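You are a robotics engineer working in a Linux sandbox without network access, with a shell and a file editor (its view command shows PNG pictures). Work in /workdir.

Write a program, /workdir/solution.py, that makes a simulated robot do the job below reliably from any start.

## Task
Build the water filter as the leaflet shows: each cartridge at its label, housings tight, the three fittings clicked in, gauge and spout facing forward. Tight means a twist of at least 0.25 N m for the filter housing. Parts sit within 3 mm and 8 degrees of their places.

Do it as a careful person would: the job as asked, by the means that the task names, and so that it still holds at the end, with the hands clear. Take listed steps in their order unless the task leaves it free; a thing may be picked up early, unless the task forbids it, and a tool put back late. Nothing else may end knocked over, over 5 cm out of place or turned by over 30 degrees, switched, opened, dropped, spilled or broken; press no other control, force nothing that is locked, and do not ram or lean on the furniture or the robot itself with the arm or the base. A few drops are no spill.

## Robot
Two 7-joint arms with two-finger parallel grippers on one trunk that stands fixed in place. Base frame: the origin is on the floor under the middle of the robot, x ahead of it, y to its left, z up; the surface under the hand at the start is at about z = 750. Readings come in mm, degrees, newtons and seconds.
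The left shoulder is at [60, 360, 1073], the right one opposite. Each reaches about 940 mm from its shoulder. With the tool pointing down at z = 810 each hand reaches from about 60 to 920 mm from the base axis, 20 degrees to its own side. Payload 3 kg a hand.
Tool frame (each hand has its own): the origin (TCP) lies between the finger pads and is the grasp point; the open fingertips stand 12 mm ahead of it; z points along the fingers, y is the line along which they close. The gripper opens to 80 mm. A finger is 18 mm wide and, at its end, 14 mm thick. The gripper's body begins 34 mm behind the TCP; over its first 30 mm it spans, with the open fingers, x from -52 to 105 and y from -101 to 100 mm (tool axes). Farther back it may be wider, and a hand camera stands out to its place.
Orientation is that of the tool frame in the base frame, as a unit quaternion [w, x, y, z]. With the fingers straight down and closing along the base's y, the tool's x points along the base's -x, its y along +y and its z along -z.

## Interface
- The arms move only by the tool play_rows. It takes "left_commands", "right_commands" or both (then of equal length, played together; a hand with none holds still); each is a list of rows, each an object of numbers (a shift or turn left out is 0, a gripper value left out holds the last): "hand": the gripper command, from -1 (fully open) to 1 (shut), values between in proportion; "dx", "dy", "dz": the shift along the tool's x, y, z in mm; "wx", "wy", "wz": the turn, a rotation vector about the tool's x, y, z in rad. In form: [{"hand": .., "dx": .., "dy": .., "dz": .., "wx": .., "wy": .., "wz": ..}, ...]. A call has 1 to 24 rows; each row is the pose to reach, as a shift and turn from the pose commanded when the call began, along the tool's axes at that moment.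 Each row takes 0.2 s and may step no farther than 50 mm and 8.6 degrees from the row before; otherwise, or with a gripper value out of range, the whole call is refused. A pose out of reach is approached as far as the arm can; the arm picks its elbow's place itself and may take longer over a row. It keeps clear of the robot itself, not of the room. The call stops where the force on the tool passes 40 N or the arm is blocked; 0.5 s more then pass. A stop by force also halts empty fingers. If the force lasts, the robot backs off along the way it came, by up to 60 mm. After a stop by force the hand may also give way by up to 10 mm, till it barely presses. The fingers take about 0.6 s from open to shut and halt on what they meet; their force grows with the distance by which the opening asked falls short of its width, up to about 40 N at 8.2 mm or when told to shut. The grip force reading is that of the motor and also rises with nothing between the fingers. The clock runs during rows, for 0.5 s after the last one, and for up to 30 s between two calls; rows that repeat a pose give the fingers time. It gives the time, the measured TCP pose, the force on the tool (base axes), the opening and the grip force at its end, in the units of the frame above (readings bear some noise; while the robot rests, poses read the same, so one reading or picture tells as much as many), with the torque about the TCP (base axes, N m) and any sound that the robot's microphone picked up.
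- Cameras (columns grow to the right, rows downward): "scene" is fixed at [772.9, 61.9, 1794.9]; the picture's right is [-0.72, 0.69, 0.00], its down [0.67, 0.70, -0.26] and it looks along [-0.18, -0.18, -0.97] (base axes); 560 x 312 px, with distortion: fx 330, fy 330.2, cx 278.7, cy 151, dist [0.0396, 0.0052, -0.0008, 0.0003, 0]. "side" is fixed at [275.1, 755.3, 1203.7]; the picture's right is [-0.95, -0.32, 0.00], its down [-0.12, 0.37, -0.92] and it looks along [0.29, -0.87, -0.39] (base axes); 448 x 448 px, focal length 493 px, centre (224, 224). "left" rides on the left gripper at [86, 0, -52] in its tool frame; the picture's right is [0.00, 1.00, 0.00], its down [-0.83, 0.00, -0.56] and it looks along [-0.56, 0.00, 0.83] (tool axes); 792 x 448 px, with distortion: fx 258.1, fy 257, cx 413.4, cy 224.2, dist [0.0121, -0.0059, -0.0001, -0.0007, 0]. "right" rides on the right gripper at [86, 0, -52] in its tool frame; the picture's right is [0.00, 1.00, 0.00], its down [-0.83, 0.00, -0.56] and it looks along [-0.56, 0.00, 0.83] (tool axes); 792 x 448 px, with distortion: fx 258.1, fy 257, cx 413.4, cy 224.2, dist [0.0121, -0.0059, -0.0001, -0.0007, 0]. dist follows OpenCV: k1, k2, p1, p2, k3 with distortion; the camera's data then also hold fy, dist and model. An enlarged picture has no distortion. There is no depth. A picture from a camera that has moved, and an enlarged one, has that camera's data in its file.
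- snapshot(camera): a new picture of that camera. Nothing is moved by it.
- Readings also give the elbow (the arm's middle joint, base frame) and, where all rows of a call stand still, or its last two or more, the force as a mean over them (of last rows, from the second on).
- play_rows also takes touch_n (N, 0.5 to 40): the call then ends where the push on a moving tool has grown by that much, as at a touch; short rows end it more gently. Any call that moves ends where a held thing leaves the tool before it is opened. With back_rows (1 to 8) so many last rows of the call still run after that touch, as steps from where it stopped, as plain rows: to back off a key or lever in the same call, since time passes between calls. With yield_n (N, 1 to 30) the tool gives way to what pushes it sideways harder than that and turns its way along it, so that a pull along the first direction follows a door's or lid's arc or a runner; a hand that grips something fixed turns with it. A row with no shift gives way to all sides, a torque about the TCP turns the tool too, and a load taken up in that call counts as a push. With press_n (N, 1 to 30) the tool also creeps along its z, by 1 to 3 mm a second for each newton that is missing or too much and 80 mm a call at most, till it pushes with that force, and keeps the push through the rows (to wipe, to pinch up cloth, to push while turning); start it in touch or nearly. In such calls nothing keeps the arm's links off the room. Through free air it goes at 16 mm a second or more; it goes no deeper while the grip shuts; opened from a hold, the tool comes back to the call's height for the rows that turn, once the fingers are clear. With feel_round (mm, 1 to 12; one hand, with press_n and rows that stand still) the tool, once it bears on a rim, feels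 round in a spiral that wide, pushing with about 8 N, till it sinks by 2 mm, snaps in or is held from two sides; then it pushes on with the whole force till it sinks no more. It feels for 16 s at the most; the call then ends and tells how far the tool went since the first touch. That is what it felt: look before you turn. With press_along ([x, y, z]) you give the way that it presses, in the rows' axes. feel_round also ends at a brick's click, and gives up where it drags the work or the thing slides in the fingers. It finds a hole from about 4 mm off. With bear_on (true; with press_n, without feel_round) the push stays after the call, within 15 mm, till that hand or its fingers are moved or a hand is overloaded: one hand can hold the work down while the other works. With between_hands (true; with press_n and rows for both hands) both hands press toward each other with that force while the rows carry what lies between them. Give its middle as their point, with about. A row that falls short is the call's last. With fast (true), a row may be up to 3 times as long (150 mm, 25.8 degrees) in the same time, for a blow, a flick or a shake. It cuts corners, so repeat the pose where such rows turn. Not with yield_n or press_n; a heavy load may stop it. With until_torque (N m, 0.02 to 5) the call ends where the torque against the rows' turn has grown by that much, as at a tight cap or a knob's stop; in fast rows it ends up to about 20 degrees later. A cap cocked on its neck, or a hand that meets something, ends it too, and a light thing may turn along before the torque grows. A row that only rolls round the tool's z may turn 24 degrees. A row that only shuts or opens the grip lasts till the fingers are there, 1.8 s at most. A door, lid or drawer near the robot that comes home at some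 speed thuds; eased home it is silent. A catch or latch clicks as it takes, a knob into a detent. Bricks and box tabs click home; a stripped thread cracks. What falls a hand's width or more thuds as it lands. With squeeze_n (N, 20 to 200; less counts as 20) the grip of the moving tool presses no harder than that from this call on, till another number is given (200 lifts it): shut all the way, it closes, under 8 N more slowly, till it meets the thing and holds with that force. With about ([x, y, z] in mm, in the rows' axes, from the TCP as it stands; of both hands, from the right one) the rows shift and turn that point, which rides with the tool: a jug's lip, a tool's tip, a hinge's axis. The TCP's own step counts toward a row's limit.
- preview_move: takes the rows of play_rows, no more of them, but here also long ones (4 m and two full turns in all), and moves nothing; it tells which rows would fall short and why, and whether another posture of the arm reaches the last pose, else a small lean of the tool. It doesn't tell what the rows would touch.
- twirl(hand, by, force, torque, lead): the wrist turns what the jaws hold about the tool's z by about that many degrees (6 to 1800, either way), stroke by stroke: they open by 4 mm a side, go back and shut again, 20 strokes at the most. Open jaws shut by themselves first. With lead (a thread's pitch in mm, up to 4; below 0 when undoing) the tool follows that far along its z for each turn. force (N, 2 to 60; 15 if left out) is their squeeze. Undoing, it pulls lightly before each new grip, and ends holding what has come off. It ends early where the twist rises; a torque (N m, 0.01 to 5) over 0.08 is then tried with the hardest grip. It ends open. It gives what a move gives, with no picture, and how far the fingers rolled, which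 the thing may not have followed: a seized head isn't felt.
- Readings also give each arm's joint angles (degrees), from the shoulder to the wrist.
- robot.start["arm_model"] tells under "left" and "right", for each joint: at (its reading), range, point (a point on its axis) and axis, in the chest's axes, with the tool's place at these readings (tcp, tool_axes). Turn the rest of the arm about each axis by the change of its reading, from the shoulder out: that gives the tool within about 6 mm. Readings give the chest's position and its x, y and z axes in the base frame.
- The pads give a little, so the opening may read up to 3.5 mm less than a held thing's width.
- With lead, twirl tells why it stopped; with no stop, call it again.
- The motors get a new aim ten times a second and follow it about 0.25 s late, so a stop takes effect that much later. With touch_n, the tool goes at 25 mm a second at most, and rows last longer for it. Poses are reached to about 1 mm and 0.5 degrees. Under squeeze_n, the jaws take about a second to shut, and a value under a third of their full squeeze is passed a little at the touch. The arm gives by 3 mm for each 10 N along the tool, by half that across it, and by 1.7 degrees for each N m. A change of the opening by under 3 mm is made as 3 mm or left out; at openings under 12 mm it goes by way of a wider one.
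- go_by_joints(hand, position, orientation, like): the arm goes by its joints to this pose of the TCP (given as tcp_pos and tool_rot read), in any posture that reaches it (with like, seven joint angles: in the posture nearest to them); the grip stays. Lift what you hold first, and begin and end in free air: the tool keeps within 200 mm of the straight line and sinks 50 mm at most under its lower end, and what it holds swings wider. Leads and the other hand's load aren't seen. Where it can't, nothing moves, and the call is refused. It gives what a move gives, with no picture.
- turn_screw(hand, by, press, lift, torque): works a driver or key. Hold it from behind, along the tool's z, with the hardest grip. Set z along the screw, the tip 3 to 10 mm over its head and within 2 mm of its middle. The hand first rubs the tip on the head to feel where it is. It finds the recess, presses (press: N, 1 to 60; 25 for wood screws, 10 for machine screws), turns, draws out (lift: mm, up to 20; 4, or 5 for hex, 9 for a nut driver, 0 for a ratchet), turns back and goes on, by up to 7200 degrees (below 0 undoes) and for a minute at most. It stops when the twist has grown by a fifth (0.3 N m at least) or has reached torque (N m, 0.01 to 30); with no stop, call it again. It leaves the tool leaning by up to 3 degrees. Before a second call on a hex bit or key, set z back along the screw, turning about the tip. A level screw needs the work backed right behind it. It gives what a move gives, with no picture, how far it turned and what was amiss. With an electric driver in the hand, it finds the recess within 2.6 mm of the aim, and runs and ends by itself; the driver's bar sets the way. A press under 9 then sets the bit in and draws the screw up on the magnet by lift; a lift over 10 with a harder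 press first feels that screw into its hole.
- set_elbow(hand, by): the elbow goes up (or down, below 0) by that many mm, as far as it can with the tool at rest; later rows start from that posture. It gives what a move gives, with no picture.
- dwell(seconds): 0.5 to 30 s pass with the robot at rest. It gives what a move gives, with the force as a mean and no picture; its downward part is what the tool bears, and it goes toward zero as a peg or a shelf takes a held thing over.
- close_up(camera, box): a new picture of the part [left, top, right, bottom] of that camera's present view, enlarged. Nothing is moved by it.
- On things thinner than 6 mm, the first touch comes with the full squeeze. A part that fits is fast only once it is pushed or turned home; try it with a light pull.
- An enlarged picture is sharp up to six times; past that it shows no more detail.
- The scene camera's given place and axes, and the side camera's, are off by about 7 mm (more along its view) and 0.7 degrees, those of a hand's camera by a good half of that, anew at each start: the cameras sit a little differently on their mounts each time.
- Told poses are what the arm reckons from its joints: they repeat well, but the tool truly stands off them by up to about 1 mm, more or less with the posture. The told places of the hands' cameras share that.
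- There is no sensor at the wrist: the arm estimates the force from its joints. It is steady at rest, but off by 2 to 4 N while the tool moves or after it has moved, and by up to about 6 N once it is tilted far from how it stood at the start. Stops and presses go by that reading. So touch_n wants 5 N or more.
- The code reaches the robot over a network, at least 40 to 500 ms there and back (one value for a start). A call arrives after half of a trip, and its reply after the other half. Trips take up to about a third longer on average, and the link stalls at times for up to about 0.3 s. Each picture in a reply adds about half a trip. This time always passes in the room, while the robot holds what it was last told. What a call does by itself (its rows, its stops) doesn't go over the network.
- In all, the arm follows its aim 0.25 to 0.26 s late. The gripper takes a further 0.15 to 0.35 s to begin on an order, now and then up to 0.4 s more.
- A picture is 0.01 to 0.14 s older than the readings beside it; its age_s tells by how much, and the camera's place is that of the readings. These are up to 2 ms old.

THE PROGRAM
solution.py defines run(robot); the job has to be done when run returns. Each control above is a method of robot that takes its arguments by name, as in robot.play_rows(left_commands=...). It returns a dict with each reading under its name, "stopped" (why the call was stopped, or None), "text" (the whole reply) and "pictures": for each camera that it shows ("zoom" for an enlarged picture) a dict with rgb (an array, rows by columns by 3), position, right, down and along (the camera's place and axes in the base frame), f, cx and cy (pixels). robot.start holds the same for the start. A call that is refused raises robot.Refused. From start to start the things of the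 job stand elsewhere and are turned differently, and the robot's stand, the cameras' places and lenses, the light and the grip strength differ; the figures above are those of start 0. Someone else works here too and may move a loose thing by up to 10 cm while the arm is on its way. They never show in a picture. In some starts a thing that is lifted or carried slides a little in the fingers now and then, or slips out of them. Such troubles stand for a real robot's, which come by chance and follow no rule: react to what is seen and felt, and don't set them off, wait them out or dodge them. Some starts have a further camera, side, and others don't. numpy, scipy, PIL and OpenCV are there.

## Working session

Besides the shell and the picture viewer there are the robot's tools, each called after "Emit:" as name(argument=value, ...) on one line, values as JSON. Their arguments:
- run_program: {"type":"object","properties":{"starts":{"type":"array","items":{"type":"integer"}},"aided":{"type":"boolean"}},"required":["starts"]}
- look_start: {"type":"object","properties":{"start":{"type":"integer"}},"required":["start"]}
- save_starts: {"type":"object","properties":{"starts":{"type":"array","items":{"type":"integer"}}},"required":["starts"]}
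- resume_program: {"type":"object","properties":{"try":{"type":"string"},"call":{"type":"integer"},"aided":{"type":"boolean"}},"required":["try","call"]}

Start 0 reads:
t: 0.0
left_tcp_pos: [577.2, 242.3, 1101.3]
left_tool_rot: [-0.001, 0.001, 1.0, 0.001]
left_ft_force: [0.0, 0.0, 0.0]
left_ft_torque: [0.0, 0.0, 0.0]
left_grip_width: 80.2
left_grasp_force: 0.1
left_joint angles: [5.9, -4.2, 6.8, 118.9, 0.5, 65.3, 12.4]
left_elbow: [117.0, 344.2, 1393.9]
right_tcp_pos: [542.8, -284.8, 1106.9]
right_tool_rot: [0.0, 0.0, 1.0, 0.0]
right_ft_force: [0.0, 0.0, 0.0]
right_ft_torque: [0.0, 0.0, 0.0]
right_grip_width: 80.2
right_grasp_force: 0.0
right_joint angles: [3.9, -11.7, 4.7, 126.2, 1.1, 65.4, 8.0]
right_elbow: [76.0, -351.9, 1399.1]
chest position: [0.1, -0.0, 1072.9]
chest axes: [[1.0, 0.0, 0.0], [0.0, 1.0, 0.0], [0.0, 0.0, 1.0]]
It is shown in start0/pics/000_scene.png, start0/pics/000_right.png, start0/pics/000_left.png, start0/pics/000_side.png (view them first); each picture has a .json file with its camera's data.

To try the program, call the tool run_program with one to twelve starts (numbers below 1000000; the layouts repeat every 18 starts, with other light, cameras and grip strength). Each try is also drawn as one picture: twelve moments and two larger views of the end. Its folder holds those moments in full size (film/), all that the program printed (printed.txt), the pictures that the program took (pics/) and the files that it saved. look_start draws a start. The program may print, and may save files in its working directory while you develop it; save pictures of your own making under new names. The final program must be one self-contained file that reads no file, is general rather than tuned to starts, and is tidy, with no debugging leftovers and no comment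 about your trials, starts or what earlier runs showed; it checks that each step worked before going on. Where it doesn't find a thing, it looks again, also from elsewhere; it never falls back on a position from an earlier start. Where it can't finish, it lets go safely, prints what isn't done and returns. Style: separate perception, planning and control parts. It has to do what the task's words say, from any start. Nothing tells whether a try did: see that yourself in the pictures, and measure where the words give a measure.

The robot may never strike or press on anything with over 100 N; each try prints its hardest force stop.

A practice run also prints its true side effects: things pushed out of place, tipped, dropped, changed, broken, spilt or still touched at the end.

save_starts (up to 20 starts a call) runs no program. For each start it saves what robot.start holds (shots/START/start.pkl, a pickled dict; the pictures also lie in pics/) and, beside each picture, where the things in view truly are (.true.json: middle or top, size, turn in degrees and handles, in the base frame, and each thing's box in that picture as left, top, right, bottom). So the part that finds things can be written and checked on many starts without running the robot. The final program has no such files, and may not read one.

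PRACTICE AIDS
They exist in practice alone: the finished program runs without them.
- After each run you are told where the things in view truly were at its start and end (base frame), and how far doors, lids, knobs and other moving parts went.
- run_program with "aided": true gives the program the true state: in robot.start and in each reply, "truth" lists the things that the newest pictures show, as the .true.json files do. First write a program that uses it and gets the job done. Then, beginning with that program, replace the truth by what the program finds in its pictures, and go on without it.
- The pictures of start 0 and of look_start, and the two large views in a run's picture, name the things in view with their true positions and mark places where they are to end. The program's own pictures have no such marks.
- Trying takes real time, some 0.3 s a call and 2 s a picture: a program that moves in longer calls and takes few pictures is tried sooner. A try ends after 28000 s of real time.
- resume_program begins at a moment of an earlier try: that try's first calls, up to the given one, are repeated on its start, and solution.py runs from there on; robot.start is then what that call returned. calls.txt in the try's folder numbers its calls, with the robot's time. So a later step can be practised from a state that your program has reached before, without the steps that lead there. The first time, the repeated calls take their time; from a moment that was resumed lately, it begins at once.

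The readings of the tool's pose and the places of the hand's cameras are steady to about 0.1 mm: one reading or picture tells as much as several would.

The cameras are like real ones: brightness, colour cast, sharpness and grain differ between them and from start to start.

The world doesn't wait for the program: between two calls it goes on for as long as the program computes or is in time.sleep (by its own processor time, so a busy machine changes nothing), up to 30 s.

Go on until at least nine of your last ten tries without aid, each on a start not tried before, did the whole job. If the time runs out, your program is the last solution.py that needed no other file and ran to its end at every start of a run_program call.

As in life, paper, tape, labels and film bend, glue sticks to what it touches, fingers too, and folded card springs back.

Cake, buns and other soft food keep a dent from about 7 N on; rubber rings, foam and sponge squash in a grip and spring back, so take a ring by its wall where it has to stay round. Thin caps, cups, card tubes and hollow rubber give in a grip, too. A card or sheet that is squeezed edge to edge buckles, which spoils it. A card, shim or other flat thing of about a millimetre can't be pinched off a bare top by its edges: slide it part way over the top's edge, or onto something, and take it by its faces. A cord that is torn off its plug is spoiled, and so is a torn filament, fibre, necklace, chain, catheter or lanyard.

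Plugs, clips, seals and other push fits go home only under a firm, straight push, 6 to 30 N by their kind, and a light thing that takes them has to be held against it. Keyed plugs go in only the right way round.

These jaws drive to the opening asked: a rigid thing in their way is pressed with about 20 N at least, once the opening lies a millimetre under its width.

```bash
cd /workdir; ls -laR . | head -50; cat start0/pics/*.json; nproc; free -g; python3 -V
```

```text
.:
total 16
drwxr-xr-x  4 agent agent 4096 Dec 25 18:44 .
drwxr-xr-x 22 root  root  4096 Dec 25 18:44 ..
drwxr-xr-x  2 agent agent 4096 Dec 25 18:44 pics
drwxr-xr-x  3 agent agent 4096 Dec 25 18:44 start0

./pics:
total 8
drwxr-xr-x 2 agent agent 4096 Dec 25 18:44 .
drwxr-xr-x 4 agent agent 4096 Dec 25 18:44 ..

./start0:
total 12
drwxr-xr-x 3 agent agent 4096 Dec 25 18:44 .
drwxr-xr-x 4 agent agent 4096 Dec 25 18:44 ..
drwxr-xr-x 2 agent agent 4096 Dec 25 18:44 pics

./start0/pics:
total 1488
drwxr-xr-x 2 agent agent   4096 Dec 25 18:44 .
drwxr-xr-x 3 agent agent   4096 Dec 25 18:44 ..
-rw-r--r-- 1 agent agent    273 Jan  1  1970 000_left.json
-rw-r--r-- 1 agent agent 520749 Jan  1  1970 000_left.png
-rw-r--r-- 1 agent agent    276 Jan  1  1970 000_right.json
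-rw-r--r-- 1 agent agent 429999 Jan  1  1970 000_right.png
-rw-r--r-- 1 agent agent    273 Jan  1  1970 000_scene.json
-rw-r--r-- 1 agent agent 262166 Jan  1  1970 000_scene.png
-rw-r--r-- 1 agent agent    197 Jan  1  1970 000_side.json
-rw-r--r-- 1 agent agent 277224 Jan  1  1970 000_side.png
{"position": [489.6, 242.4, 1153.9], "right": [0.0009, 1.0, 0.0004], "down": [0.8279, -0.001, 0.5608], "along": [0.5608, -0.0002, -0.8279], "f": 258.1, "cx": 413.4, "cy": 224.2, "fy": 257.0, "dist": [0.0121, -0.0059, -0.0001, -0.0007, 0], "model": "radial", "age_s": 0.036}{"position": [456.5, -283.9, 1160.2], "right": [-0.0001, 1.0, -0.0005], "down": [0.8276, 0.0005, 0.5614], "along": [0.5614, -0.0004, -0.8276], "f": 258.1, "cx": 413.4, "cy": 224.2, "fy": 257.0, "dist": [0.0121, -0.0059, -0.0001, -0.0007, 0], "model": "radial", "age_s": 0.021}{"position": [772.9, 61.9, 1794.9], "right": [-0.7199, 0.6941, 0.0], "down": [0.6709, 0.6959, -0.2561], "along": [-0.1777, -0.1843, -0.9667], "f": 330.0, "cx": 278.7, "cy": 151.0, "fy": 330.2, "dist": [0.0396, 0.0052, -0.0008, 0.0003, 0], "model": "radial", "age_s": 0.022}{"position": [275.1, 755.3, 1203.7], "right": [-0.9482, -0.3177, 0.0], "down": [-0.1233, 0.3678, -0.9217], "along": [0.2928, -0.8739, -0.3879], "f": 492.7, "cx": 224.0, "cy": 224.0, "age_s": 0.013}2
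               total        used        free      shared  buff/cache   available
Mem:               3           0           3           0           0           3
Swap:              0           0           0
Python 3.13.15
```

View /workdir/start0/pics/000_scene.png

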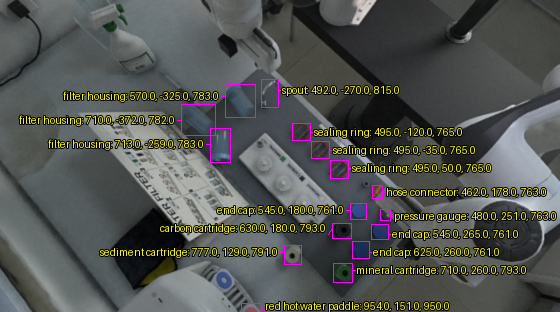

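View /workdir/start0/pics/000_right.png

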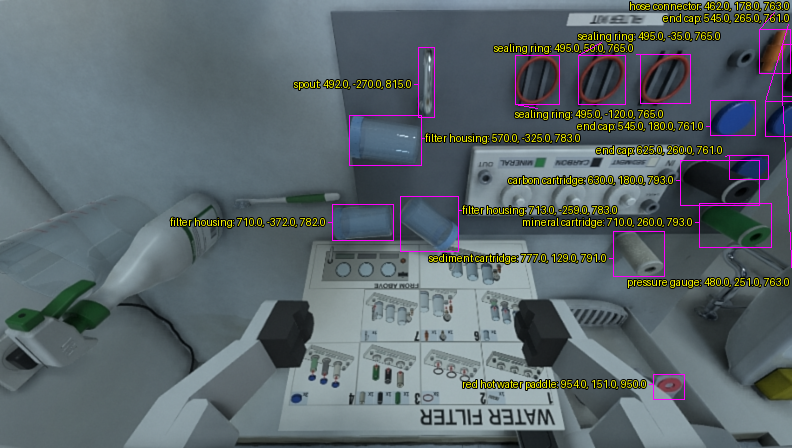

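View /workdir/start0/pics/000_left.png

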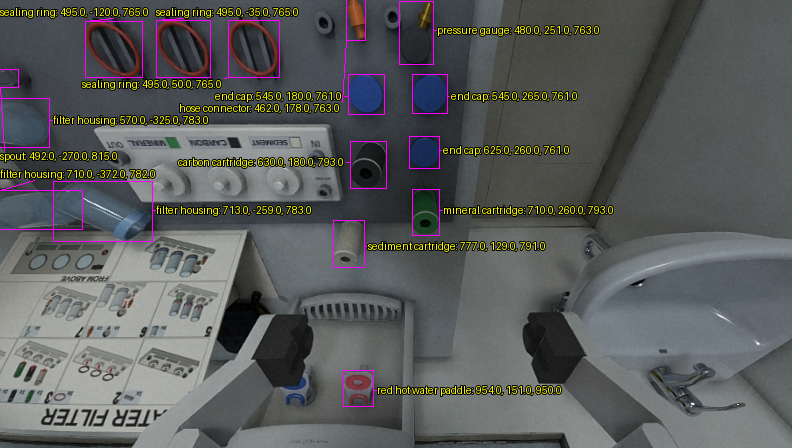

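View /workdir/start0/pics/000_side.png

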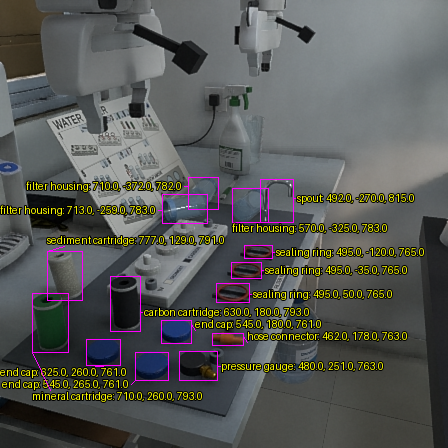

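Emit:
save_starts(starts=[0,1,2,3,4,5,6,7,8,9,10,11,12,13,14,15,16,17])

```text
shots/0: start.pkl, pics/000_scene.true.json, pics/000_right.true.json, pics/000_left.true.json, pics/000_side.true.json
shots/1: start.pkl, pics/000_scene.true.json, pics/000_right.true.json, pics/000_left.true.json, pics/000_side.true.json
shots/2: start.pkl, pics/000_scene.true.json, pics/000_right.true.json, pics/000_left.true.json, pics/000_side.true.json
shots/3: start.pkl, pics/000_scene.true.json, pics/000_right.true.json, pics/000_left.true.json, pics/000_side.true.json
shots/4: start.pkl, pics/000_scene.true.json, pics/000_right.true.json, pics/000_left.true.json, pics/000_side.true.json
shots/5: start.pkl, pics/000_scene.true.json, pics/000_right.true.json, pics/000_left.true.json, pics/000_side.true.json
shots/6: start.pkl, pics/000_scene.true.json, pics/000_right.true.json, pics/000_left.true.json, pics/000_side.true.json
shots/7: start.pkl, pics/000_scene.true.json, pics/000_right.true.json, pics/000_left.true.json, pics/000_side.true.json
shots/8: start.pkl, pics/000_scene.true.json, pics/000_right.true.json, pics/000_left.true.json, pics/000_side.true.json
shots/9: start.pkl, pics/000_scene.true.json, pics/000_right.true.json, pics/000_left.true.json, pics/000_side.true.json
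shots/10: start.pkl, pics/000_scene.true.json, pics/000_right.true.json, pics/000_left.true.json, pics/000_side.true.json
shots/11: start.pkl, pics/000_scene.true.json, pics/000_right.true.json, pics/000_left.true.json, pics/000_side.true.json
shots/12: start.pkl, pics/000_scene.true.json, pics/000_right.true.json, pics/000_left.true.json, pics/000_side.true.json
shots/13: start.pkl, pics/000_scene.true.json, pics/000_right.true.json, pics/000_left.true.json, pics/000_side.true.json
shots/14: start.pkl, pics/000_scene.true.json, pics/000_right.true.json, pics/000_left.true.json, pics/000_side.true.json
shots/15: start.pkl, pics/000_scene.true.json, pics/000_right.true.json, pics/000_left.true.json, pics/000_side.true.json
shots/16: start.pkl, pics/000_scene.true.json, pics/000_right.true.json, pics/000_left.true.json, pics/000_side.true.json
shots/17: start.pkl, pics/000_scene.true.json, pics/000_right.true.json, pics/000_left.true.json, pics/000_side.true.json
```

```bash
cd /workdir; ls shots/0/pics; python3 -c "
import json
for c in ['scene','right','left','side']:
    print(c)
    d=json.load(open(f'shots/0/pics/000_{c}.true.json'))
    print(type(d))
    if isinstance(d,dict):
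        for k,v in d.items():
            if isinstance(v,list):
                for e in v: print('  ',k,e)
            else: print(k,v)
    else:
        for e in d: print('  ',e)
"
python3 -c "
import pickle
d=pickle.load(open('/workdir/shots/0/start.pkl','rb'))
for k,v in d.items():
    if k=='pictures':
        for c,p in v.items(): print(c,{a:(b if a!='rgb' else b.shape) for a,b in p.items()})
    else: print(k,repr(v))
"; pip list 2>/dev/null
```

```text
000_left.json
000_left.png
000_left.true.json
000_right.json
000_right.png
000_right.true.json
000_scene.json
000_scene.png
000_scene.true.json
000_side.json
000_side.png
000_side.true.json
scene
<class 'dict'>
time_s 0.0
   things {'name': 'sealing ring', 'centre': [495.0, 50.0, 765.0], 'size': [56.0, 56.0, 4.0], 'yaw': -90.0, 'tilt': 0, 'foot_top_z': [763.0, 767.0], 'box': [330, 160, 348, 178]}
   things {'name': 'sediment cartridge', 'centre': [777.0, 129.0, 791.0], 'size': [39.0, 39.0, 76.0], 'yaw': -172.0, 'tilt': 9, 'foot_top_z': [750.0, 832.0], 'box': [284, 245, 301, 264]}
   things {'name': 'end cap', 'centre': [625.0, 260.0, 761.0], 'size': [46.0, 46.0, 12.0], 'yaw': -90.0, 'tilt': 0, 'foot_top_z': [755.0, 767.0], 'box': [352, 241, 369, 258]}
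   things {'name': 'sealing ring', 'centre': [495.0, -35.0, 765.0], 'size': [56.0, 56.0, 4.0], 'yaw': -90.0, 'tilt': 0, 'foot_top_z': [763.0, 767.0], 'box': [311, 141, 329, 158]}
   things {'name': 'carbon cartridge', 'centre': [630.0, 180.0, 793.0], 'size': [39.0, 39.0, 76.0], 'yaw': -90.0, 'tilt': 0, 'foot_top_z': [755.0, 831.0], 'box': [332, 223, 351, 238]}
   things {'name': 'end cap', 'centre': [545.0, 265.0, 761.0], 'size': [46.0, 46.0, 12.0], 'yaw': -90.0, 'tilt': 0, 'foot_top_z': [755.0, 767.0], 'box': [371, 224, 388, 239]}
   things {'name': 'sealing ring', 'centre': [495.0, -120.0, 765.0], 'size': [56.0, 56.0, 4.0], 'yaw': -90.0, 'tilt': 0, 'foot_top_z': [763.0, 767.0], 'box': [292, 123, 310, 140]}
   things {'name': 'mineral cartridge', 'centre': [710.0, 260.0, 793.0], 'size': [39.0, 39.0, 76.0], 'yaw': -90.0, 'tilt': 0, 'foot_top_z': [755.0, 831.0], 'box': [333, 263, 352, 282]}
   things {'name': 'end cap', 'centre': [545.0, 180.0, 761.0], 'size': [46.0, 46.0, 12.0], 'yaw': -90.0, 'tilt': 0, 'foot_top_z': [755.0, 767.0], 'box': [350, 203, 366, 219]}
   things {'name': 'filter housing', 'centre': [713.0, -259.0, 783.0], 'size': [56.0, 56.0, 95.0], 'yaw': -133.0, 'tilt': 90, 'foot_top_z': [755.0, 811.0], 'box': [210, 128, 230, 162]}
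   things {'name': 'filter housing', 'centre': [710.0, -372.0, 782.0], 'size': [56.0, 56.0, 95.0], 'yaw': -90.0, 'tilt': 89, 'foot_top_z': [754.0, 810.0], 'box': [181, 104, 215, 135]}
   things {'name': 'filter housing', 'centre': [570.0, -325.0, 783.0], 'size': [56.0, 56.0, 95.0], 'yaw': 81.0, 'tilt': 90, 'foot_top_z': [755.0, 811.0], 'box': [225, 84, 255, 117]}
   things {'name': 'hose connector', 'centre': [462.0, 178.0, 763.0], 'size': [17.0, 17.0, 46.0], 'yaw': -89.0, 'tilt': 92, 'foot_top_z': [752.0, 774.0], 'box': [372, 185, 382, 198]}
   things {'name': 'pressure gauge', 'centre': [480.0, 251.0, 763.0], 'size': [38.0, 17.0, 62.0], 'yaw': 67.0, 'tilt': 91, 'foot_top_z': [754.0, 772.0], 'box': [380, 209, 390, 220]}
   things {'name': 'spout', 'centre': [492.0, -270.0, 815.0], 'size': [17.0, 70.0, 120.0], 'yaw': -90.0, 'tilt': 1, 'foot_top_z': [755.0, 876.0], 'box': [261, 79, 278, 107]}
   things {'name': 'red hot water paddle', 'centre': [954.0, 151.0, 950.0], 'handles': [[937.0, 151.0, 948.0]], 'moves': 'turns', 'axis': [-0.04, -1.0, 0.0], 'pivot': [984.0, 149.0, 958.0], 'now': -0.0, 'shut_open': [0.0, 20.0], 'box': [241, 303, 261, 313]}
right
<class 'dict'>
time_s 0.0
   things {'name': 'sealing ring', 'centre': [495.0, 50.0, 765.0], 'size': [56.0, 56.0, 4.0], 'yaw': -90.0, 'tilt': 0, 'foot_top_z': [763.0, 767.0], 'box': [640, 54, 690, 103]}
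   things {'name': 'sediment cartridge', 'centre': [777.0, 129.0, 791.0], 'size': [39.0, 39.0, 76.0], 'yaw': -172.0, 'tilt': 9, 'foot_top_z': [750.0, 832.0], 'box': [613, 231, 664, 276]}
   things {'name': 'end cap', 'centre': [625.0, 260.0, 761.0], 'size': [46.0, 46.0, 12.0], 'yaw': -90.0, 'tilt': 0, 'foot_top_z': [755.0, 767.0], 'box': [729, 155, 768, 179]}
   things {'name': 'sealing ring', 'centre': [495.0, -35.0, 765.0], 'size': [56.0, 56.0, 4.0], 'yaw': -90.0, 'tilt': 0, 'foot_top_z': [763.0, 767.0], 'box': [578, 55, 625, 104]}
   things {'name': 'carbon cartridge', 'centre': [630.0, 180.0, 793.0], 'size': [39.0, 39.0, 76.0], 'yaw': -90.0, 'tilt': 0, 'foot_top_z': [755.0, 831.0], 'box': [680, 160, 759, 205]}
   things {'name': 'end cap', 'centre': [545.0, 265.0, 761.0], 'size': [46.0, 46.0, 12.0], 'yaw': -90.0, 'tilt': 0, 'foot_top_z': [755.0, 767.0], 'box': [765, 101, 811, 136]}
   things {'name': 'sealing ring', 'centre': [495.0, -120.0, 765.0], 'size': [56.0, 56.0, 4.0], 'yaw': -90.0, 'tilt': 0, 'foot_top_z': [763.0, 767.0], 'box': [515, 55, 559, 104]}
   things {'name': 'mineral cartridge', 'centre': [710.0, 260.0, 793.0], 'size': [39.0, 39.0, 76.0], 'yaw': -90.0, 'tilt': 0, 'foot_top_z': [755.0, 831.0], 'box': [699, 203, 771, 247]}
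   things {'name': 'end cap', 'centre': [545.0, 180.0, 761.0], 'size': [46.0, 46.0, 12.0], 'yaw': -90.0, 'tilt': 0, 'foot_top_z': [755.0, 767.0], 'box': [710, 100, 755, 135]}
   things {'name': 'filter housing', 'centre': [713.0, -259.0, 783.0], 'size': [56.0, 56.0, 95.0], 'yaw': -133.0, 'tilt': 90, 'foot_top_z': [755.0, 811.0], 'box': [400, 196, 458, 251]}
   things {'name': 'filter housing', 'centre': [710.0, -372.0, 782.0], 'size': [56.0, 56.0, 95.0], 'yaw': -90.0, 'tilt': 89, 'foot_top_z': [754.0, 810.0], 'box': [332, 204, 393, 240]}
   things {'name': 'filter housing', 'centre': [570.0, -325.0, 783.0], 'size': [56.0, 56.0, 95.0], 'yaw': 81.0, 'tilt': 90, 'foot_top_z': [755.0, 811.0], 'box': [349, 115, 421, 165]}
   things {'name': 'hose connector', 'centre': [462.0, 178.0, 763.0], 'size': [17.0, 17.0, 46.0], 'yaw': -89.0, 'tilt': 92, 'foot_top_z': [752.0, 774.0], 'box': [759, 29, 790, 73]}
   things {'name': 'pressure gauge', 'centre': [480.0, 251.0, 763.0], 'size': [38.0, 17.0, 62.0], 'yaw': 67.0, 'tilt': 91, 'foot_top_z': [754.0, 772.0], 'box': [782, 44, 834, 96]}
   things {'name': 'spout', 'centre': [492.0, -270.0, 815.0], 'size': [17.0, 70.0, 120.0], 'yaw': -90.0, 'tilt': 1, 'foot_top_z': [755.0, 876.0], 'box': [418, 47, 434, 117]}
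   things {'name': 'red hot water paddle', 'centre': [954.0, 151.0, 950.0], 'handles': [[937.0, 151.0, 948.0]], 'moves': 'turns', 'axis': [-0.04, -1.0, 0.0], 'pivot': [984.0, 149.0, 958.0], 'now': -0.0, 'shut_open': [0.0, 20.0], 'box': [653, 374, 684, 399]}
left
<class 'dict'>
time_s 0.0
   things {'name': 'sealing ring', 'centre': [495.0, 50.0, 765.0], 'size': [56.0, 56.0, 4.0], 'yaw': -90.0, 'tilt': 0, 'foot_top_z': [763.0, 767.0], 'box': [228, 20, 279, 77]}
   things {'name': 'sediment cartridge', 'centre': [777.0, 129.0, 791.0], 'size': [39.0, 39.0, 76.0], 'yaw': -172.0, 'tilt': 9, 'foot_top_z': [750.0, 832.0], 'box': [333, 220, 364, 267]}
   things {'name': 'end cap', 'centre': [625.0, 260.0, 761.0], 'size': [46.0, 46.0, 12.0], 'yaw': -90.0, 'tilt': 0, 'foot_top_z': [755.0, 767.0], 'box': [409, 136, 439, 168]}
   things {'name': 'sealing ring', 'centre': [495.0, -35.0, 765.0], 'size': [56.0, 56.0, 4.0], 'yaw': -90.0, 'tilt': 0, 'foot_top_z': [763.0, 767.0], 'box': [156, 20, 210, 77]}
   things {'name': 'carbon cartridge', 'centre': [630.0, 180.0, 793.0], 'size': [39.0, 39.0, 76.0], 'yaw': -90.0, 'tilt': 0, 'foot_top_z': [755.0, 831.0], 'box': [350, 141, 386, 188]}
   things {'name': 'end cap', 'centre': [545.0, 265.0, 761.0], 'size': [46.0, 46.0, 12.0], 'yaw': -90.0, 'tilt': 0, 'foot_top_z': [755.0, 767.0], 'box': [412, 74, 447, 113]}
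   things {'name': 'sealing ring', 'centre': [495.0, -120.0, 765.0], 'size': [56.0, 56.0, 4.0], 'yaw': -90.0, 'tilt': 0, 'foot_top_z': [763.0, 767.0], 'box': [85, 21, 142, 77]}
   things {'name': 'mineral cartridge', 'centre': [710.0, 260.0, 793.0], 'size': [39.0, 39.0, 76.0], 'yaw': -90.0, 'tilt': 0, 'foot_top_z': [755.0, 831.0], 'box': [412, 189, 439, 235]}
   things {'name': 'end cap', 'centre': [545.0, 180.0, 761.0], 'size': [46.0, 46.0, 12.0], 'yaw': -90.0, 'tilt': 0, 'foot_top_z': [755.0, 767.0], 'box': [348, 74, 384, 114]}
   things {'name': 'filter housing', 'centre': [713.0, -259.0, 783.0], 'size': [56.0, 56.0, 95.0], 'yaw': -133.0, 'tilt': 90, 'foot_top_z': [755.0, 811.0], 'box': [53, 181, 152, 241]}
   things {'name': 'filter housing', 'centre': [710.0, -372.0, 782.0], 'size': [56.0, 56.0, 95.0], 'yaw': -90.0, 'tilt': 89, 'foot_top_z': [754.0, 810.0], 'box': [-13, 190, 82, 229]}
   things {'name': 'filter housing', 'centre': [570.0, -325.0, 783.0], 'size': [56.0, 56.0, 95.0], 'yaw': 81.0, 'tilt': 90, 'foot_top_z': [755.0, 811.0], 'box': [-12, 98, 49, 147]}
   things {'name': 'hose connector', 'centre': [462.0, 178.0, 763.0], 'size': [17.0, 17.0, 46.0], 'yaw': -89.0, 'tilt': 92, 'foot_top_z': [752.0, 774.0], 'box': [346, -13, 365, 40]}
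   things {'name': 'pressure gauge', 'centre': [480.0, 251.0, 763.0], 'size': [38.0, 17.0, 62.0], 'yaw': 67.0, 'tilt': 91, 'foot_top_z': [754.0, 772.0], 'box': [399, 1, 433, 64]}
   things {'name': 'spout', 'centre': [492.0, -270.0, 815.0], 'size': [17.0, 70.0, 120.0], 'yaw': -90.0, 'tilt': 1, 'foot_top_z': [755.0, 876.0], 'box': [-10, 69, 18, 87]}
   things {'name': 'red hot water paddle', 'centre': [954.0, 151.0, 950.0], 'handles': [[937.0, 151.0, 948.0]], 'moves': 'turns', 'axis': [-0.04, -1.0, 0.0], 'pivot': [984.0, 149.0, 958.0], 'now': -0.0, 'shut_open': [0.0, 20.0], 'box': [343, 370, 373, 406]}
side
<class 'dict'>
time_s 0.0
   things {'name': 'sealing ring', 'centre': [495.0, 50.0, 765.0], 'size': [56.0, 56.0, 4.0], 'yaw': -90.0, 'tilt': 0, 'foot_top_z': [763.0, 767.0], 'box': [216, 283, 249, 302]}
   things {'name': 'sediment cartridge', 'centre': [777.0, 129.0, 791.0], 'size': [39.0, 39.0, 76.0], 'yaw': -172.0, 'tilt': 9, 'foot_top_z': [750.0, 832.0], 'box': [47, 251, 82, 300]}
   things {'name': 'end cap', 'centre': [625.0, 260.0, 761.0], 'size': [46.0, 46.0, 12.0], 'yaw': -90.0, 'tilt': 0, 'foot_top_z': [755.0, 767.0], 'box': [86, 339, 120, 365]}
   things {'name': 'sealing ring', 'centre': [495.0, -35.0, 765.0], 'size': [56.0, 56.0, 4.0], 'yaw': -90.0, 'tilt': 0, 'foot_top_z': [763.0, 767.0], 'box': [231, 262, 261, 278]}
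   things {'name': 'carbon cartridge', 'centre': [630.0, 180.0, 793.0], 'size': [39.0, 39.0, 76.0], 'yaw': -90.0, 'tilt': 0, 'foot_top_z': [755.0, 831.0], 'box': [110, 276, 140, 331]}
   things {'name': 'end cap', 'centre': [545.0, 265.0, 761.0], 'size': [46.0, 46.0, 12.0], 'yaw': -90.0, 'tilt': 0, 'foot_top_z': [755.0, 767.0], 'box': [135, 352, 168, 380]}
   things {'name': 'sealing ring', 'centre': [495.0, -120.0, 765.0], 'size': [56.0, 56.0, 4.0], 'yaw': -90.0, 'tilt': 0, 'foot_top_z': [763.0, 767.0], 'box': [244, 245, 272, 258]}
   things {'name': 'mineral cartridge', 'centre': [710.0, 260.0, 793.0], 'size': [39.0, 39.0, 76.0], 'yaw': -90.0, 'tilt': 0, 'foot_top_z': [755.0, 831.0], 'box': [32, 293, 68, 352]}
   things {'name': 'end cap', 'centre': [545.0, 180.0, 761.0], 'size': [46.0, 46.0, 12.0], 'yaw': -90.0, 'tilt': 0, 'foot_top_z': [755.0, 767.0], 'box': [161, 320, 191, 343]}
   things {'name': 'filter housing', 'centre': [713.0, -259.0, 783.0], 'size': [56.0, 56.0, 95.0], 'yaw': -133.0, 'tilt': 90, 'foot_top_z': [755.0, 811.0], 'box': [162, 194, 207, 223]}
   things {'name': 'filter housing', 'centre': [710.0, -372.0, 782.0], 'size': [56.0, 56.0, 95.0], 'yaw': -90.0, 'tilt': 89, 'foot_top_z': [754.0, 810.0], 'box': [188, 177, 218, 209]}
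   things {'name': 'filter housing', 'centre': [570.0, -325.0, 783.0], 'size': [56.0, 56.0, 95.0], 'yaw': 81.0, 'tilt': 90, 'foot_top_z': [755.0, 811.0], 'box': [232, 188, 268, 222]}
   things {'name': 'hose connector', 'centre': [462.0, 178.0, 763.0], 'size': [17.0, 17.0, 46.0], 'yaw': -89.0, 'tilt': 92, 'foot_top_z': [752.0, 774.0], 'box': [212, 333, 243, 345]}
   things {'name': 'pressure gauge', 'centre': [480.0, 251.0, 763.0], 'size': [38.0, 17.0, 62.0], 'yaw': 67.0, 'tilt': 91, 'foot_top_z': [754.0, 772.0], 'box': [179, 351, 217, 380]}
   things {'name': 'spout', 'centre': [492.0, -270.0, 815.0], 'size': [17.0, 70.0, 120.0], 'yaw': -90.0, 'tilt': 1, 'foot_top_z': [755.0, 876.0], 'box': [260, 179, 293, 222]}
   things {'name': 'red hot water paddle', 'centre': [954.0, 151.0, 950.0], 'handles': [[937.0, 151.0, 948.0]], 'moves': 'turns', 'axis': [-0.04, -1.0, 0.0], 'pivot': [984.0, 149.0, 958.0], 'now': -0.0, 'shut_open': [0.0, 20.0]}
stopped None
text 't: 0.0\nleft_tcp_pos: [577.2, 242.3, 1101.3]\nleft_tool_rot: [-0.001, 0.001, 1.0, 0.001]\nleft_ft_force: [0.0, 0.0, 0.0]\nleft_ft_torque: [0.0, 0.0, 0.0]\nleft_grip_width: 80.2\nleft_grasp_force: 0.1\nleft_joint angles: [5.9, -4.2, 6.8, 118.9, 0.5, 65.3, 12.4]\nleft_elbow: [117.0, 344.2, 1393.9]\nright_tcp_pos: [542.8, -284.8, 1106.9]\nright_tool_rot: [0.0, 0.0, 1.0, 0.0]\nright_ft_force: [0.0, 0.0, 0.0]\nright_ft_torque: [0.0, 0.0, 0.0]\nright_grip_width: 80.2\nright_grasp_force: 0.0\nright_joint angles: [3.9, -11.7, 4.7, 126.2, 1.1, 65.4, 8.0]\nright_elbow: [76.0, -351.9, 1399.1]\nchest position: [0.1, -0.0, 1072.9]\nchest axes: [[1.0, 0.0, 0.0], [0.0, 1.0, 0.0], [0.0, 0.0, 1.0]]'
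t 0.0
left_tcp_pos [577.2, 242.3, 1101.3]
left_tool_rot [-0.001, 0.001, 1.0, 0.001]
left_ft_force [0.0, 0.0, 0.0]
left_ft_torque [0.0, 0.0, 0.0]
left_grip_width 80.2
left_grasp_force 0.1
left_joint angles [5.9, -4.2, 6.8, 118.9, 0.5, 65.3, 12.4]
left_elbow [117.0, 344.2, 1393.9]
right_tcp_pos [542.8, -284.8, 1106.9]
right_tool_rot [0.0, 0.0, 1.0, 0.0]
right_ft_force [0.0, 0.0, 0.0]
right_ft_torque [0.0, 0.0, 0.0]
right_grip_width 80.2
right_grasp_force 0.0
right_joint angles [3.9, -11.7, 4.7, 126.2, 1.1, 65.4, 8.0]
right_elbow [76.0, -351.9, 1399.1]
chest position [0.1, -0.0, 1072.9]
chest axes [[1.0, 0.0, 0.0], [0.0, 1.0, 0.0], [0.0, 0.0, 1.0]]
scene {'position': array([ 772.9,   61.9, 1794.9]), 'right': array([-0.7199,  0.6941,  0.    ]), 'down': array([ 0.6709,  0.6959, -0.2561]), 'along': array([-0.1777, -0.1843, -0.9667]), 'f': 330.0, 'cx': 278.7, 'cy': 151.0, 'fy': 330.2, 'dist': array([ 0.0396,  0.0052, -0.0008,  0.0003,  0.    ]), 'model': 'radial', 'age_s': 0.022, 'rgb': (312, 560, 3)}
right {'position': array([ 456.5, -283.9, 1160.2]), 'right': array([-1.e-04,  1.e+00, -5.e-04]), 'down': array([8.276e-01, 5.000e-04, 5.614e-01]), 'along': array([ 5.614e-01, -4.000e-04, -8.276e-01]), 'f': 258.1, 'cx': 413.4, 'cy': 224.2, 'fy': 257.0, 'dist': array([ 0.0121, -0.0059, -0.0001, -0.0007,  0.    ]), 'model': 'radial', 'age_s': 0.021, 'rgb': (448, 792, 3)}
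left {'position': array([ 489.6,  242.4, 1153.9]), 'right': array([9.e-04, 1.e+00, 4.e-04]), 'down': array([ 0.8279, -0.001 ,  0.5608]), 'along': array([ 5.608e-01, -2.000e-04, -8.279e-01]), 'f': 258.1, 'cx': 413.4, 'cy': 224.2, 'fy': 257.0, 'dist': array([ 0.0121, -0.0059, -0.0001, -0.0007,  0.    ]), 'model': 'radial', 'age_s': 0.036, 'rgb': (448, 792, 3)}
side {'position': array([ 275.1,  755.3, 1203.7]), 'right': array([-0.9482, -0.3177,  0.    ]), 'down': array([-0.1233,  0.3678, -0.9217]), 'along': array([ 0.2928, -0.8739, -0.3879]), 'f': 492.7, 'cx': 224.0, 'cy': 224.0, 'age_s': 0.013, 'rgb': (448, 448, 3)}
arm_model {'left': {'at': [5.89, -4.16, 6.77, 118.88, 0.49, 65.35, 12.37], 'range': [[-164.0, 164.0], [-99.0, 99.0], [-164.0, 164.0], [6.0, 174.0], [-164.0, 164.0], [-33.0, 179.0], [-209.0, 119.0]], 'point': [[60.0, 360.0, 0.0], [60.0, 360.0, 0.0], [37.2, 362.4, 315.2], [117.4, 344.3, 321.1], [491.6, 261.1, 235.3], [491.6, 261.1, 235.3], [577.4, 242.3, 128.2]], 'axis': [[0.0, 0.0, -1.0], [0.1027, 0.9947, 0.0], [0.0722, -0.0075, -0.9974], [0.2189, 0.9757, 0.0086], [-0.887, 0.1953, 0.4185], [0.2153, 0.9765, 0.0007], [0.0013, -0.001, 1.0]], 'slides': [False, False, False, False, False, False, False], 'tcp': [577.3, 242.4, 28.2], 'tool_axes': [[-1.0, 0.0011, 0.0013], [0.0011, 1.0, 0.001], [-0.0013, 0.001, -1.0]]}, 'right': {'at': [3.85, -11.66, 4.71, 126.25, 1.05, 65.38, 8.02], 'range': [[-164.0, 164.0], [-99.0, 99.0], [-164.0, 164.0], [6.0, 174.0], [-164.0, 164.0], [-33.0, 179.0], [-209.0, 119.0]], 'point': [[60.0, -360.0, 0.0], [60.0, -360.0, 0.0], [-3.7, -364.3, 309.5], [76.2, -352.1, 326.1], [455.7, -297.0, 241.1], [455.7, -297.0, 241.1], [542.8, -284.7, 134.1]], 'axis': [[0.0, 0.0, 1.0], [-0.0672, 0.9977, 0.0], [-0.2016, -0.0136, 0.9794], [-0.1472, 0.989, -0.0166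], [0.9002, 0.127, -0.4166], [-0.1397, 0.9902, 0.0001], [-0.0001, 0.0001, -1.0]], 'slides': [False, False, False, False, False, False, False], 'tcp': [542.8, -284.7, 34.1], 'tool_axes': [[-1.0, -0.0001, 0.0001], [-0.0001, 1.0, 0.0001], [-0.0001, 0.0001, -1.0]]}}
```

```bash
cd /workdir; python3 -c "
import json
for s in range(18):
    seen={}
    for c in ['scene','right','left','side']:
        try: d=json.load(open(f'shots/{s}/pics/000_{c}.true.json'))
        except: continue
        for e in d['things']:
            seen[(e['name'],tuple(e['centre']))]=e
    print('--',s)
    for k in sorted(seen):
        e=seen[k]
        print('  ',e['name'],e['centre'],e.get('size'),e.get('yaw'),e.get('tilt'),e.get('foot_top_z'))
" | sed 's/\.0//g' | head -150; python3 -m pip list 2>/dev/null; python3 -c "
import numpy, scipy, cv2, PIL; print(numpy.__version__, scipy.__version__, cv2.__version__, PIL.__version__)"; which gcc g++ cc
```

```text
-- 0
   carbon cartridge [630, 180, 793] [39, 39, 76] -90 0 [755, 831]
   end cap [545, 180, 761] [46, 46, 12] -90 0 [755, 767]
   end cap [545, 265, 761] [46, 46, 12] -90 0 [755, 767]
   end cap [625, 260, 761] [46, 46, 12] -90 0 [755, 767]
   filter housing [570, -325, 783] [56, 56, 95] 81 90 [755, 811]
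   filter housing [710, -372, 782] [56, 56, 95] -90 89 [754, 810]
   filter housing [713, -259, 783] [56, 56, 95] -133 90 [755, 811]
   hose connector [462, 178, 763] [17, 17, 46] -89 92 [752, 774]
   mineral cartridge [710, 260, 793] [39, 39, 76] -90 0 [755, 831]
   pressure gauge [480, 251, 763] [38, 17, 62] 67 91 [754, 772]
   red hot water paddle [954, 151, 950] None None None None
   sealing ring [495, -120, 765] [56, 56, 4] -90 0 [763, 767]
   sealing ring [495, -35, 765] [56, 56, 4] -90 0 [763, 767]
   sealing ring [495, 50, 765] [56, 56, 4] -90 0 [763, 767]
   sediment cartridge [777, 129, 791] [39, 39, 76] -172 9 [750, 832]
   spout [492, -270, 815] [17, 70, 120] -90 1 [755, 876]
-- 1
   carbon cartridge [630, 130, 793] [39, 39, 76] -90 0 [755, 831]
   end cap [530, 201, 761] [46, 46, 12] 41 0 [755, 767]
   end cap [545, 130, 761] [46, 46, 12] -90 0 [755, 767]
   end cap [640, 207, 761] [46, 46, 12] 28 0 [755, 767]
   filter base [641, -85, 783] [320, 117, 56] -90 0 [755, 811]
   filter housing [620, -342, 802] [56, 56, 95] -90 0 [755, 850]
   filter housing [700, -385, 802] [56, 56, 95] -90 0 [755, 850]
   filter housing [700, -300, 802] [56, 56, 95] -90 0 [755, 850]
   hose connector [442, 109, 763] [17, 17, 46] -84 92 [752, 774]
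   mineral cartridge [726, 221, 793] [39, 39, 76] 45 0 [755, 831]
   pressure gauge [455, 192, 763] [38, 17, 62] -96 91 [754, 772]
   sealing ring [495, -170, 765] [56, 56, 4] -90 0 [763, 767]
   sealing ring [495, -85, 765] [56, 56, 4] -90 0 [763, 767]
   sealing ring [495, 0, 765] [56, 56, 4] -90 0 [763, 767]
   sediment cartridge [840, 94, 788] [39, 39, 76] -134 0 [750, 826]
   spout [493, -320, 815] [17, 70, 120] -90 1 [755, 876]
-- 2
   carbon cartridge [730, 180, 793] [39, 39, 76] -90 0 [755, 831]
   end cap [645, 180, 761] [46, 46, 12] -90 0 [755, 767]
   end cap [645, 265, 761] [46, 46, 12] -90 0 [755, 767]
   end cap [725, 260, 761] [46, 46, 12] -90 0 [755, 767]
   filter housing [681, -310, 783] [56, 56, 95] -145 90 [755, 811]
   filter housing [794, -356, 783] [56, 56, 95] -169 90 [755, 811]
   filter housing [800, -250, 802] [56, 56, 95] -90 0 [755, 850]
   filter kit board [690, -35, 759] [700, 340, 19] -90 0 [750, 769]
   hose connector [554, 262, 763] [17, 17, 46] -34 92 [752, 774]
   mineral cartridge [810, 260, 793] [39, 39, 76] -90 0 [755, 831]
   pressure gauge [565, 220, 787] [38, 17, 62] -90 0 [756, 818]
   sealing ring [595, -120, 765] [56, 56, 4] -90 0 [763, 767]
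   sealing ring [595, -35, 765] [56, 56, 4] -90 0 [763, 767]
   sealing ring [595, 50, 765] [56, 56, 4] -90 0 [763, 767]
   sediment cartridge [871, 126, 791] [39, 39, 76] 124 13 [748, 834]
   spout [592, -270, 815] [17, 70, 120] -90 1 [755, 876]
-- 3
   carbon cartridge [630, 280, 793] [39, 39, 76] -90 0 [755, 831]
   end cap [544, 220, 761] [46, 46, 12] -170 0 [755, 767]
   end cap [560, 354, 761] [46, 46, 12] -30 0 [755, 767]
   end cap [632, 370, 761] [46, 46, 12] 87 0 [755, 767]
   filter housing [584, -190, 783] [56, 56, 95] 21 90 [755, 811]
   filter housing [700, -150, 802] [56, 56, 95] -90 0 [755, 850]
   filter housing [730, -232, 783] [56, 56, 95] -87 90 [755, 811]
   hose connector [568, 292, 763] [17, 17, 46] 11 92 [752, 774]
   leaflet [870, -175, 883] [420, 193, 265] -90 0 [750, 1015]
   mineral cartridge [710, 360, 793] [39, 39, 76] -90 0 [755, 831]
   pressure gauge [465, 320, 787] [38, 17, 62] -90 0 [756, 818]
   sealing ring [495, -20, 765] [56, 56, 4] -90 0 [763, 767]
   sealing ring [495, 65, 765] [56, 56, 4] -90 0 [763, 767]
   sealing ring [495, 150, 765] [56, 56, 4] -90 0 [763, 767]
   sediment cartridge [750, 221, 793] [39, 39, 76] 136 0 [755, 831]
   spout [492, -170, 815] [17, 70, 120] -90 1 [755, 876]
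-- 4
   carbon cartridge [780, 230, 793] [39, 39, 76] -90 0 [755, 831]
   end cap [695, 230, 761] [46, 46, 12] -90 0 [755, 767]
   end cap [695, 315, 761] [46, 46, 12] -90 0 [755, 767]
   end cap [775, 310, 761] [46, 46, 12] -90 0 [755, 767]
   filter housing [770, -242, 802] [56, 56, 95] -90 0 [755, 850]
   filter housing [850, -200, 802] [56, 56, 95] -90 0 [755, 850]
   filter housing [854, -271, 783] [56, 56, 95] -27 90 [755, 811]
   filter kit board [740, 15, 759] [700, 340, 19] -90 0 [750, 769]
   hose connector [613, 217, 763] [17, 17, 46] 82 92 [752, 774]
   mineral cartridge [860, 310, 793] [39, 39, 76] -90 0 [755, 831]
   pressure gauge [634, 322, 763] [38, 17, 62] 78 91 [754, 772]
   sealing ring [645, -70, 765] [56, 56, 4] -90 0 [763, 767]
   sealing ring [645, 15, 765] [56, 56, 4] -90 0 [763, 767]
   sealing ring [645, 100, 765] [56, 56, 4] -90 0 [763, 767]
   sediment cartridge [922, 216, 791] [39, 39, 76] 156 12 [749, 834]
   spout [642, -220, 815] [17, 70, 120] -90 1 [755, 876]
-- 5
   carbon cartridge [730, 180, 793] [39, 39, 76] -90 0 [755, 831]
   end cap [609, 134, 761] [46, 46, 12] -140 0 [755, 767]
   end cap [645, 265, 761] [46, 46, 12] -90 0 [755, 767]
   end cap [725, 260, 761] [46, 46, 12] -90 0 [755, 767]
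   filter housing [702, -316, 783] [56, 56, 95] 41 90 [755, 811]
   filter housing [800, -335, 802] [56, 56, 95] -90 0 [755, 850]
   filter housing [817, -258, 783] [56, 56, 95] -65 90 [755, 811]
   filter kit board [690, -35, 759] [700, 340, 19] -90 0 [750, 769]
   hose connector [597, 203, 763] [17, 17, 46] -80 92 [752, 774]
   mineral cartridge [810, 260, 793] [39, 39, 76] -90 0 [755, 831]
   pressure gauge [558, 255, 763] [38, 17, 62] -102 91 [754, 772]
   sealing ring [595, -120, 765] [56, 56, 4] -90 0 [763, 767]
   sealing ring [595, -35, 765] [56, 56, 4] -90 0 [763, 767]
   sealing ring [595, 50, 765] [56, 56, 4] -90 0 [763, 767]
   sediment cartridge [840, 144, 793] [39, 39, 76] 147 0 [755, 831]
   spout [592, -270, 815] [17, 70, 120] -90 1 [755, 876]
-- 6
   carbon cartridge [780, 280, 793] [39, 39, 76] -90 0 [755, 831]
   end cap [695, 280, 761] [46, 46, 12] -90 0 [755, 767]
   end cap [695, 365, 761] [46, 46, 12] -90 0 [755, 767]
   end cap [791, 353, 761] [46, 46, 12] 103 0 [755, 767]
   filter housing [770, -192, 802] [56, 56, 95] -90 0 [755, 850]
   filter housing [850, -235, 802] [56, 56, 95] -90 0 [755, 850]
   filter housing [850, -150, 802] [56, 56, 95] -90 0 [755, 850]
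   hose connector [627, 215, 763] [17, 17, 46] -94 92 [752, 774]
   mineral cartridge [860, 360, 793] [39, 39, 76] -90 0 [755, 831]
   old toothbrush [830, -410, 758] [190, 15, 17] -86 0 [750, 767]
   pressure gauge [615, 320, 787] [38, 17, 62] -90 0 [756, 818]
   sealing ring [645, -20, 765] [56, 56, 4] -90 0 [763, 767]
   sealing ring [645, 65, 765] [56, 56, 4] -90 0 [763, 767]
   sealing ring [645, 150, 765] [56, 56, 4] -90 0 [763, 767]
   sediment cartridge [886, 238, 793] [39, 39, 76] 3 0 [755, 831]
   spout [642, -170, 815] [17, 70, 120] -90 1 [755, 876]
-- 7
   carbon cartridge [613, 213, 793] [39, 39, 76] 92 0 [755, 831]
   end cap [535, 244, 761] [46, 46, 12] 43 0 [755, 767]
   end cap [545, 315, 761] [46, 46, 12] -90 0 [755, 767]
   end cap [641, 283, 761] [46, 46, 12] -58 0 [755, 767]
   filter housing [600, -269, 783] [56, 56, 95] -47 90 [755, 811]
   filter housing [700, -285, 802] [56, 56, 95] -90 0 [755, 850]
   filter housing [700, -200, 802] [56, 56, 95] -90 0 [755, 850]
   hose connector [494, 154, 763] [17, 17, 46] -106 92 [752, 774]
   mineral cartridge [710, 310, 793] [39, 39, 76] -90 0 [755, 831]
   old toothbrush [680, -460, 758] [190, 15, 17] -86 0 [750, 767]
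   pressure gauge [429, 290, 763] [38, 17, 62] 14 91 [754, 772]
   sealing ring [495, -70, 765] [56, 56, 4] -90 0 [763, 767]
   sealing ring [495, 15, 765] [56, 56, 4] -90 0 [763, 767]
   sealing ring [495, 100, 765] [56, 56, 4] -90 0 [763, 767]
   sediment cartridge [859, 197, 788] [39, 39, 76] -163 0 [750, 826]
   spout [493, -220, 815] [17, 70, 120] -90 1 [755, 876]
-- 8
   carbon cartridge [716, 291, 793] [39, 39, 76] -9 0 [755, 831]
   end cap [645, 280, 761] [46, 46, 12] -90 0 [755, 767]
   end cap [645, 365, 761] [46, 46, 12] -90 0 [755, 767]
   end cap [744, 362, 761] [46, 46, 12] 119 0 [755, 767]
   filter housing [678, -206, 783] [56, 56, 95] 113 90 [755, 811]
   filter housing [800, -235, 802] [56, 56, 95] -90 0 [755, 850]
   filter housing [800, -150, 802] [56, 56, 95] -90 0 [755, 850]
   hose connector [627, 203, 763] [17, 17, 46] -9 92 [752, 774]
   mineral cartridge [810, 360, 793] [39, 39, 76] -90 0 [755, 831]
   pressure gauge [592, 311, 763] [38, 17, 62] -25 91 [754, 772]
   sealing ring [595, -20, 765] [56, 56, 4] -90 0 [763, 767]
   sealing ring [595, 65, 765] [56, 56, 4] -90 0 [763, 767]
   sealing ring [595, 150, 765] [56, 56, 4] -90 0 [763, 767]
2.3.5 1.16.1 4.12.0 12.3.0which: no gcc in (/usr/local/sbin:/usr/local/bin:/usr/sbin:/usr/bin:/sbin:/bin)
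which: no g++ in (/usr/local/sbin:/usr/local/bin:/usr/sbin:/usr/bin:/sbin:/bin)
which: no cc in (/usr/local/sbin:/usr/local/bin:/usr/sbin:/usr/bin:/sbin:/bin)
```

```bash
cd /workdir; python3 -c "
from PIL import Image
import numpy as np
for nm,rng in (('a',range(0,9)),('b',range(9,18))):
    W=Image.new('RGB',(560*3,312*3))
    for i,s in enumerate(rng):
        W.paste(Image.open(f'shots/{s}/pics/000_scene.png'),((i%3)*560,(i//3)*312))
    W.save(f'pics/scenes_{nm}.png')
"
```

```text
(no output)
```

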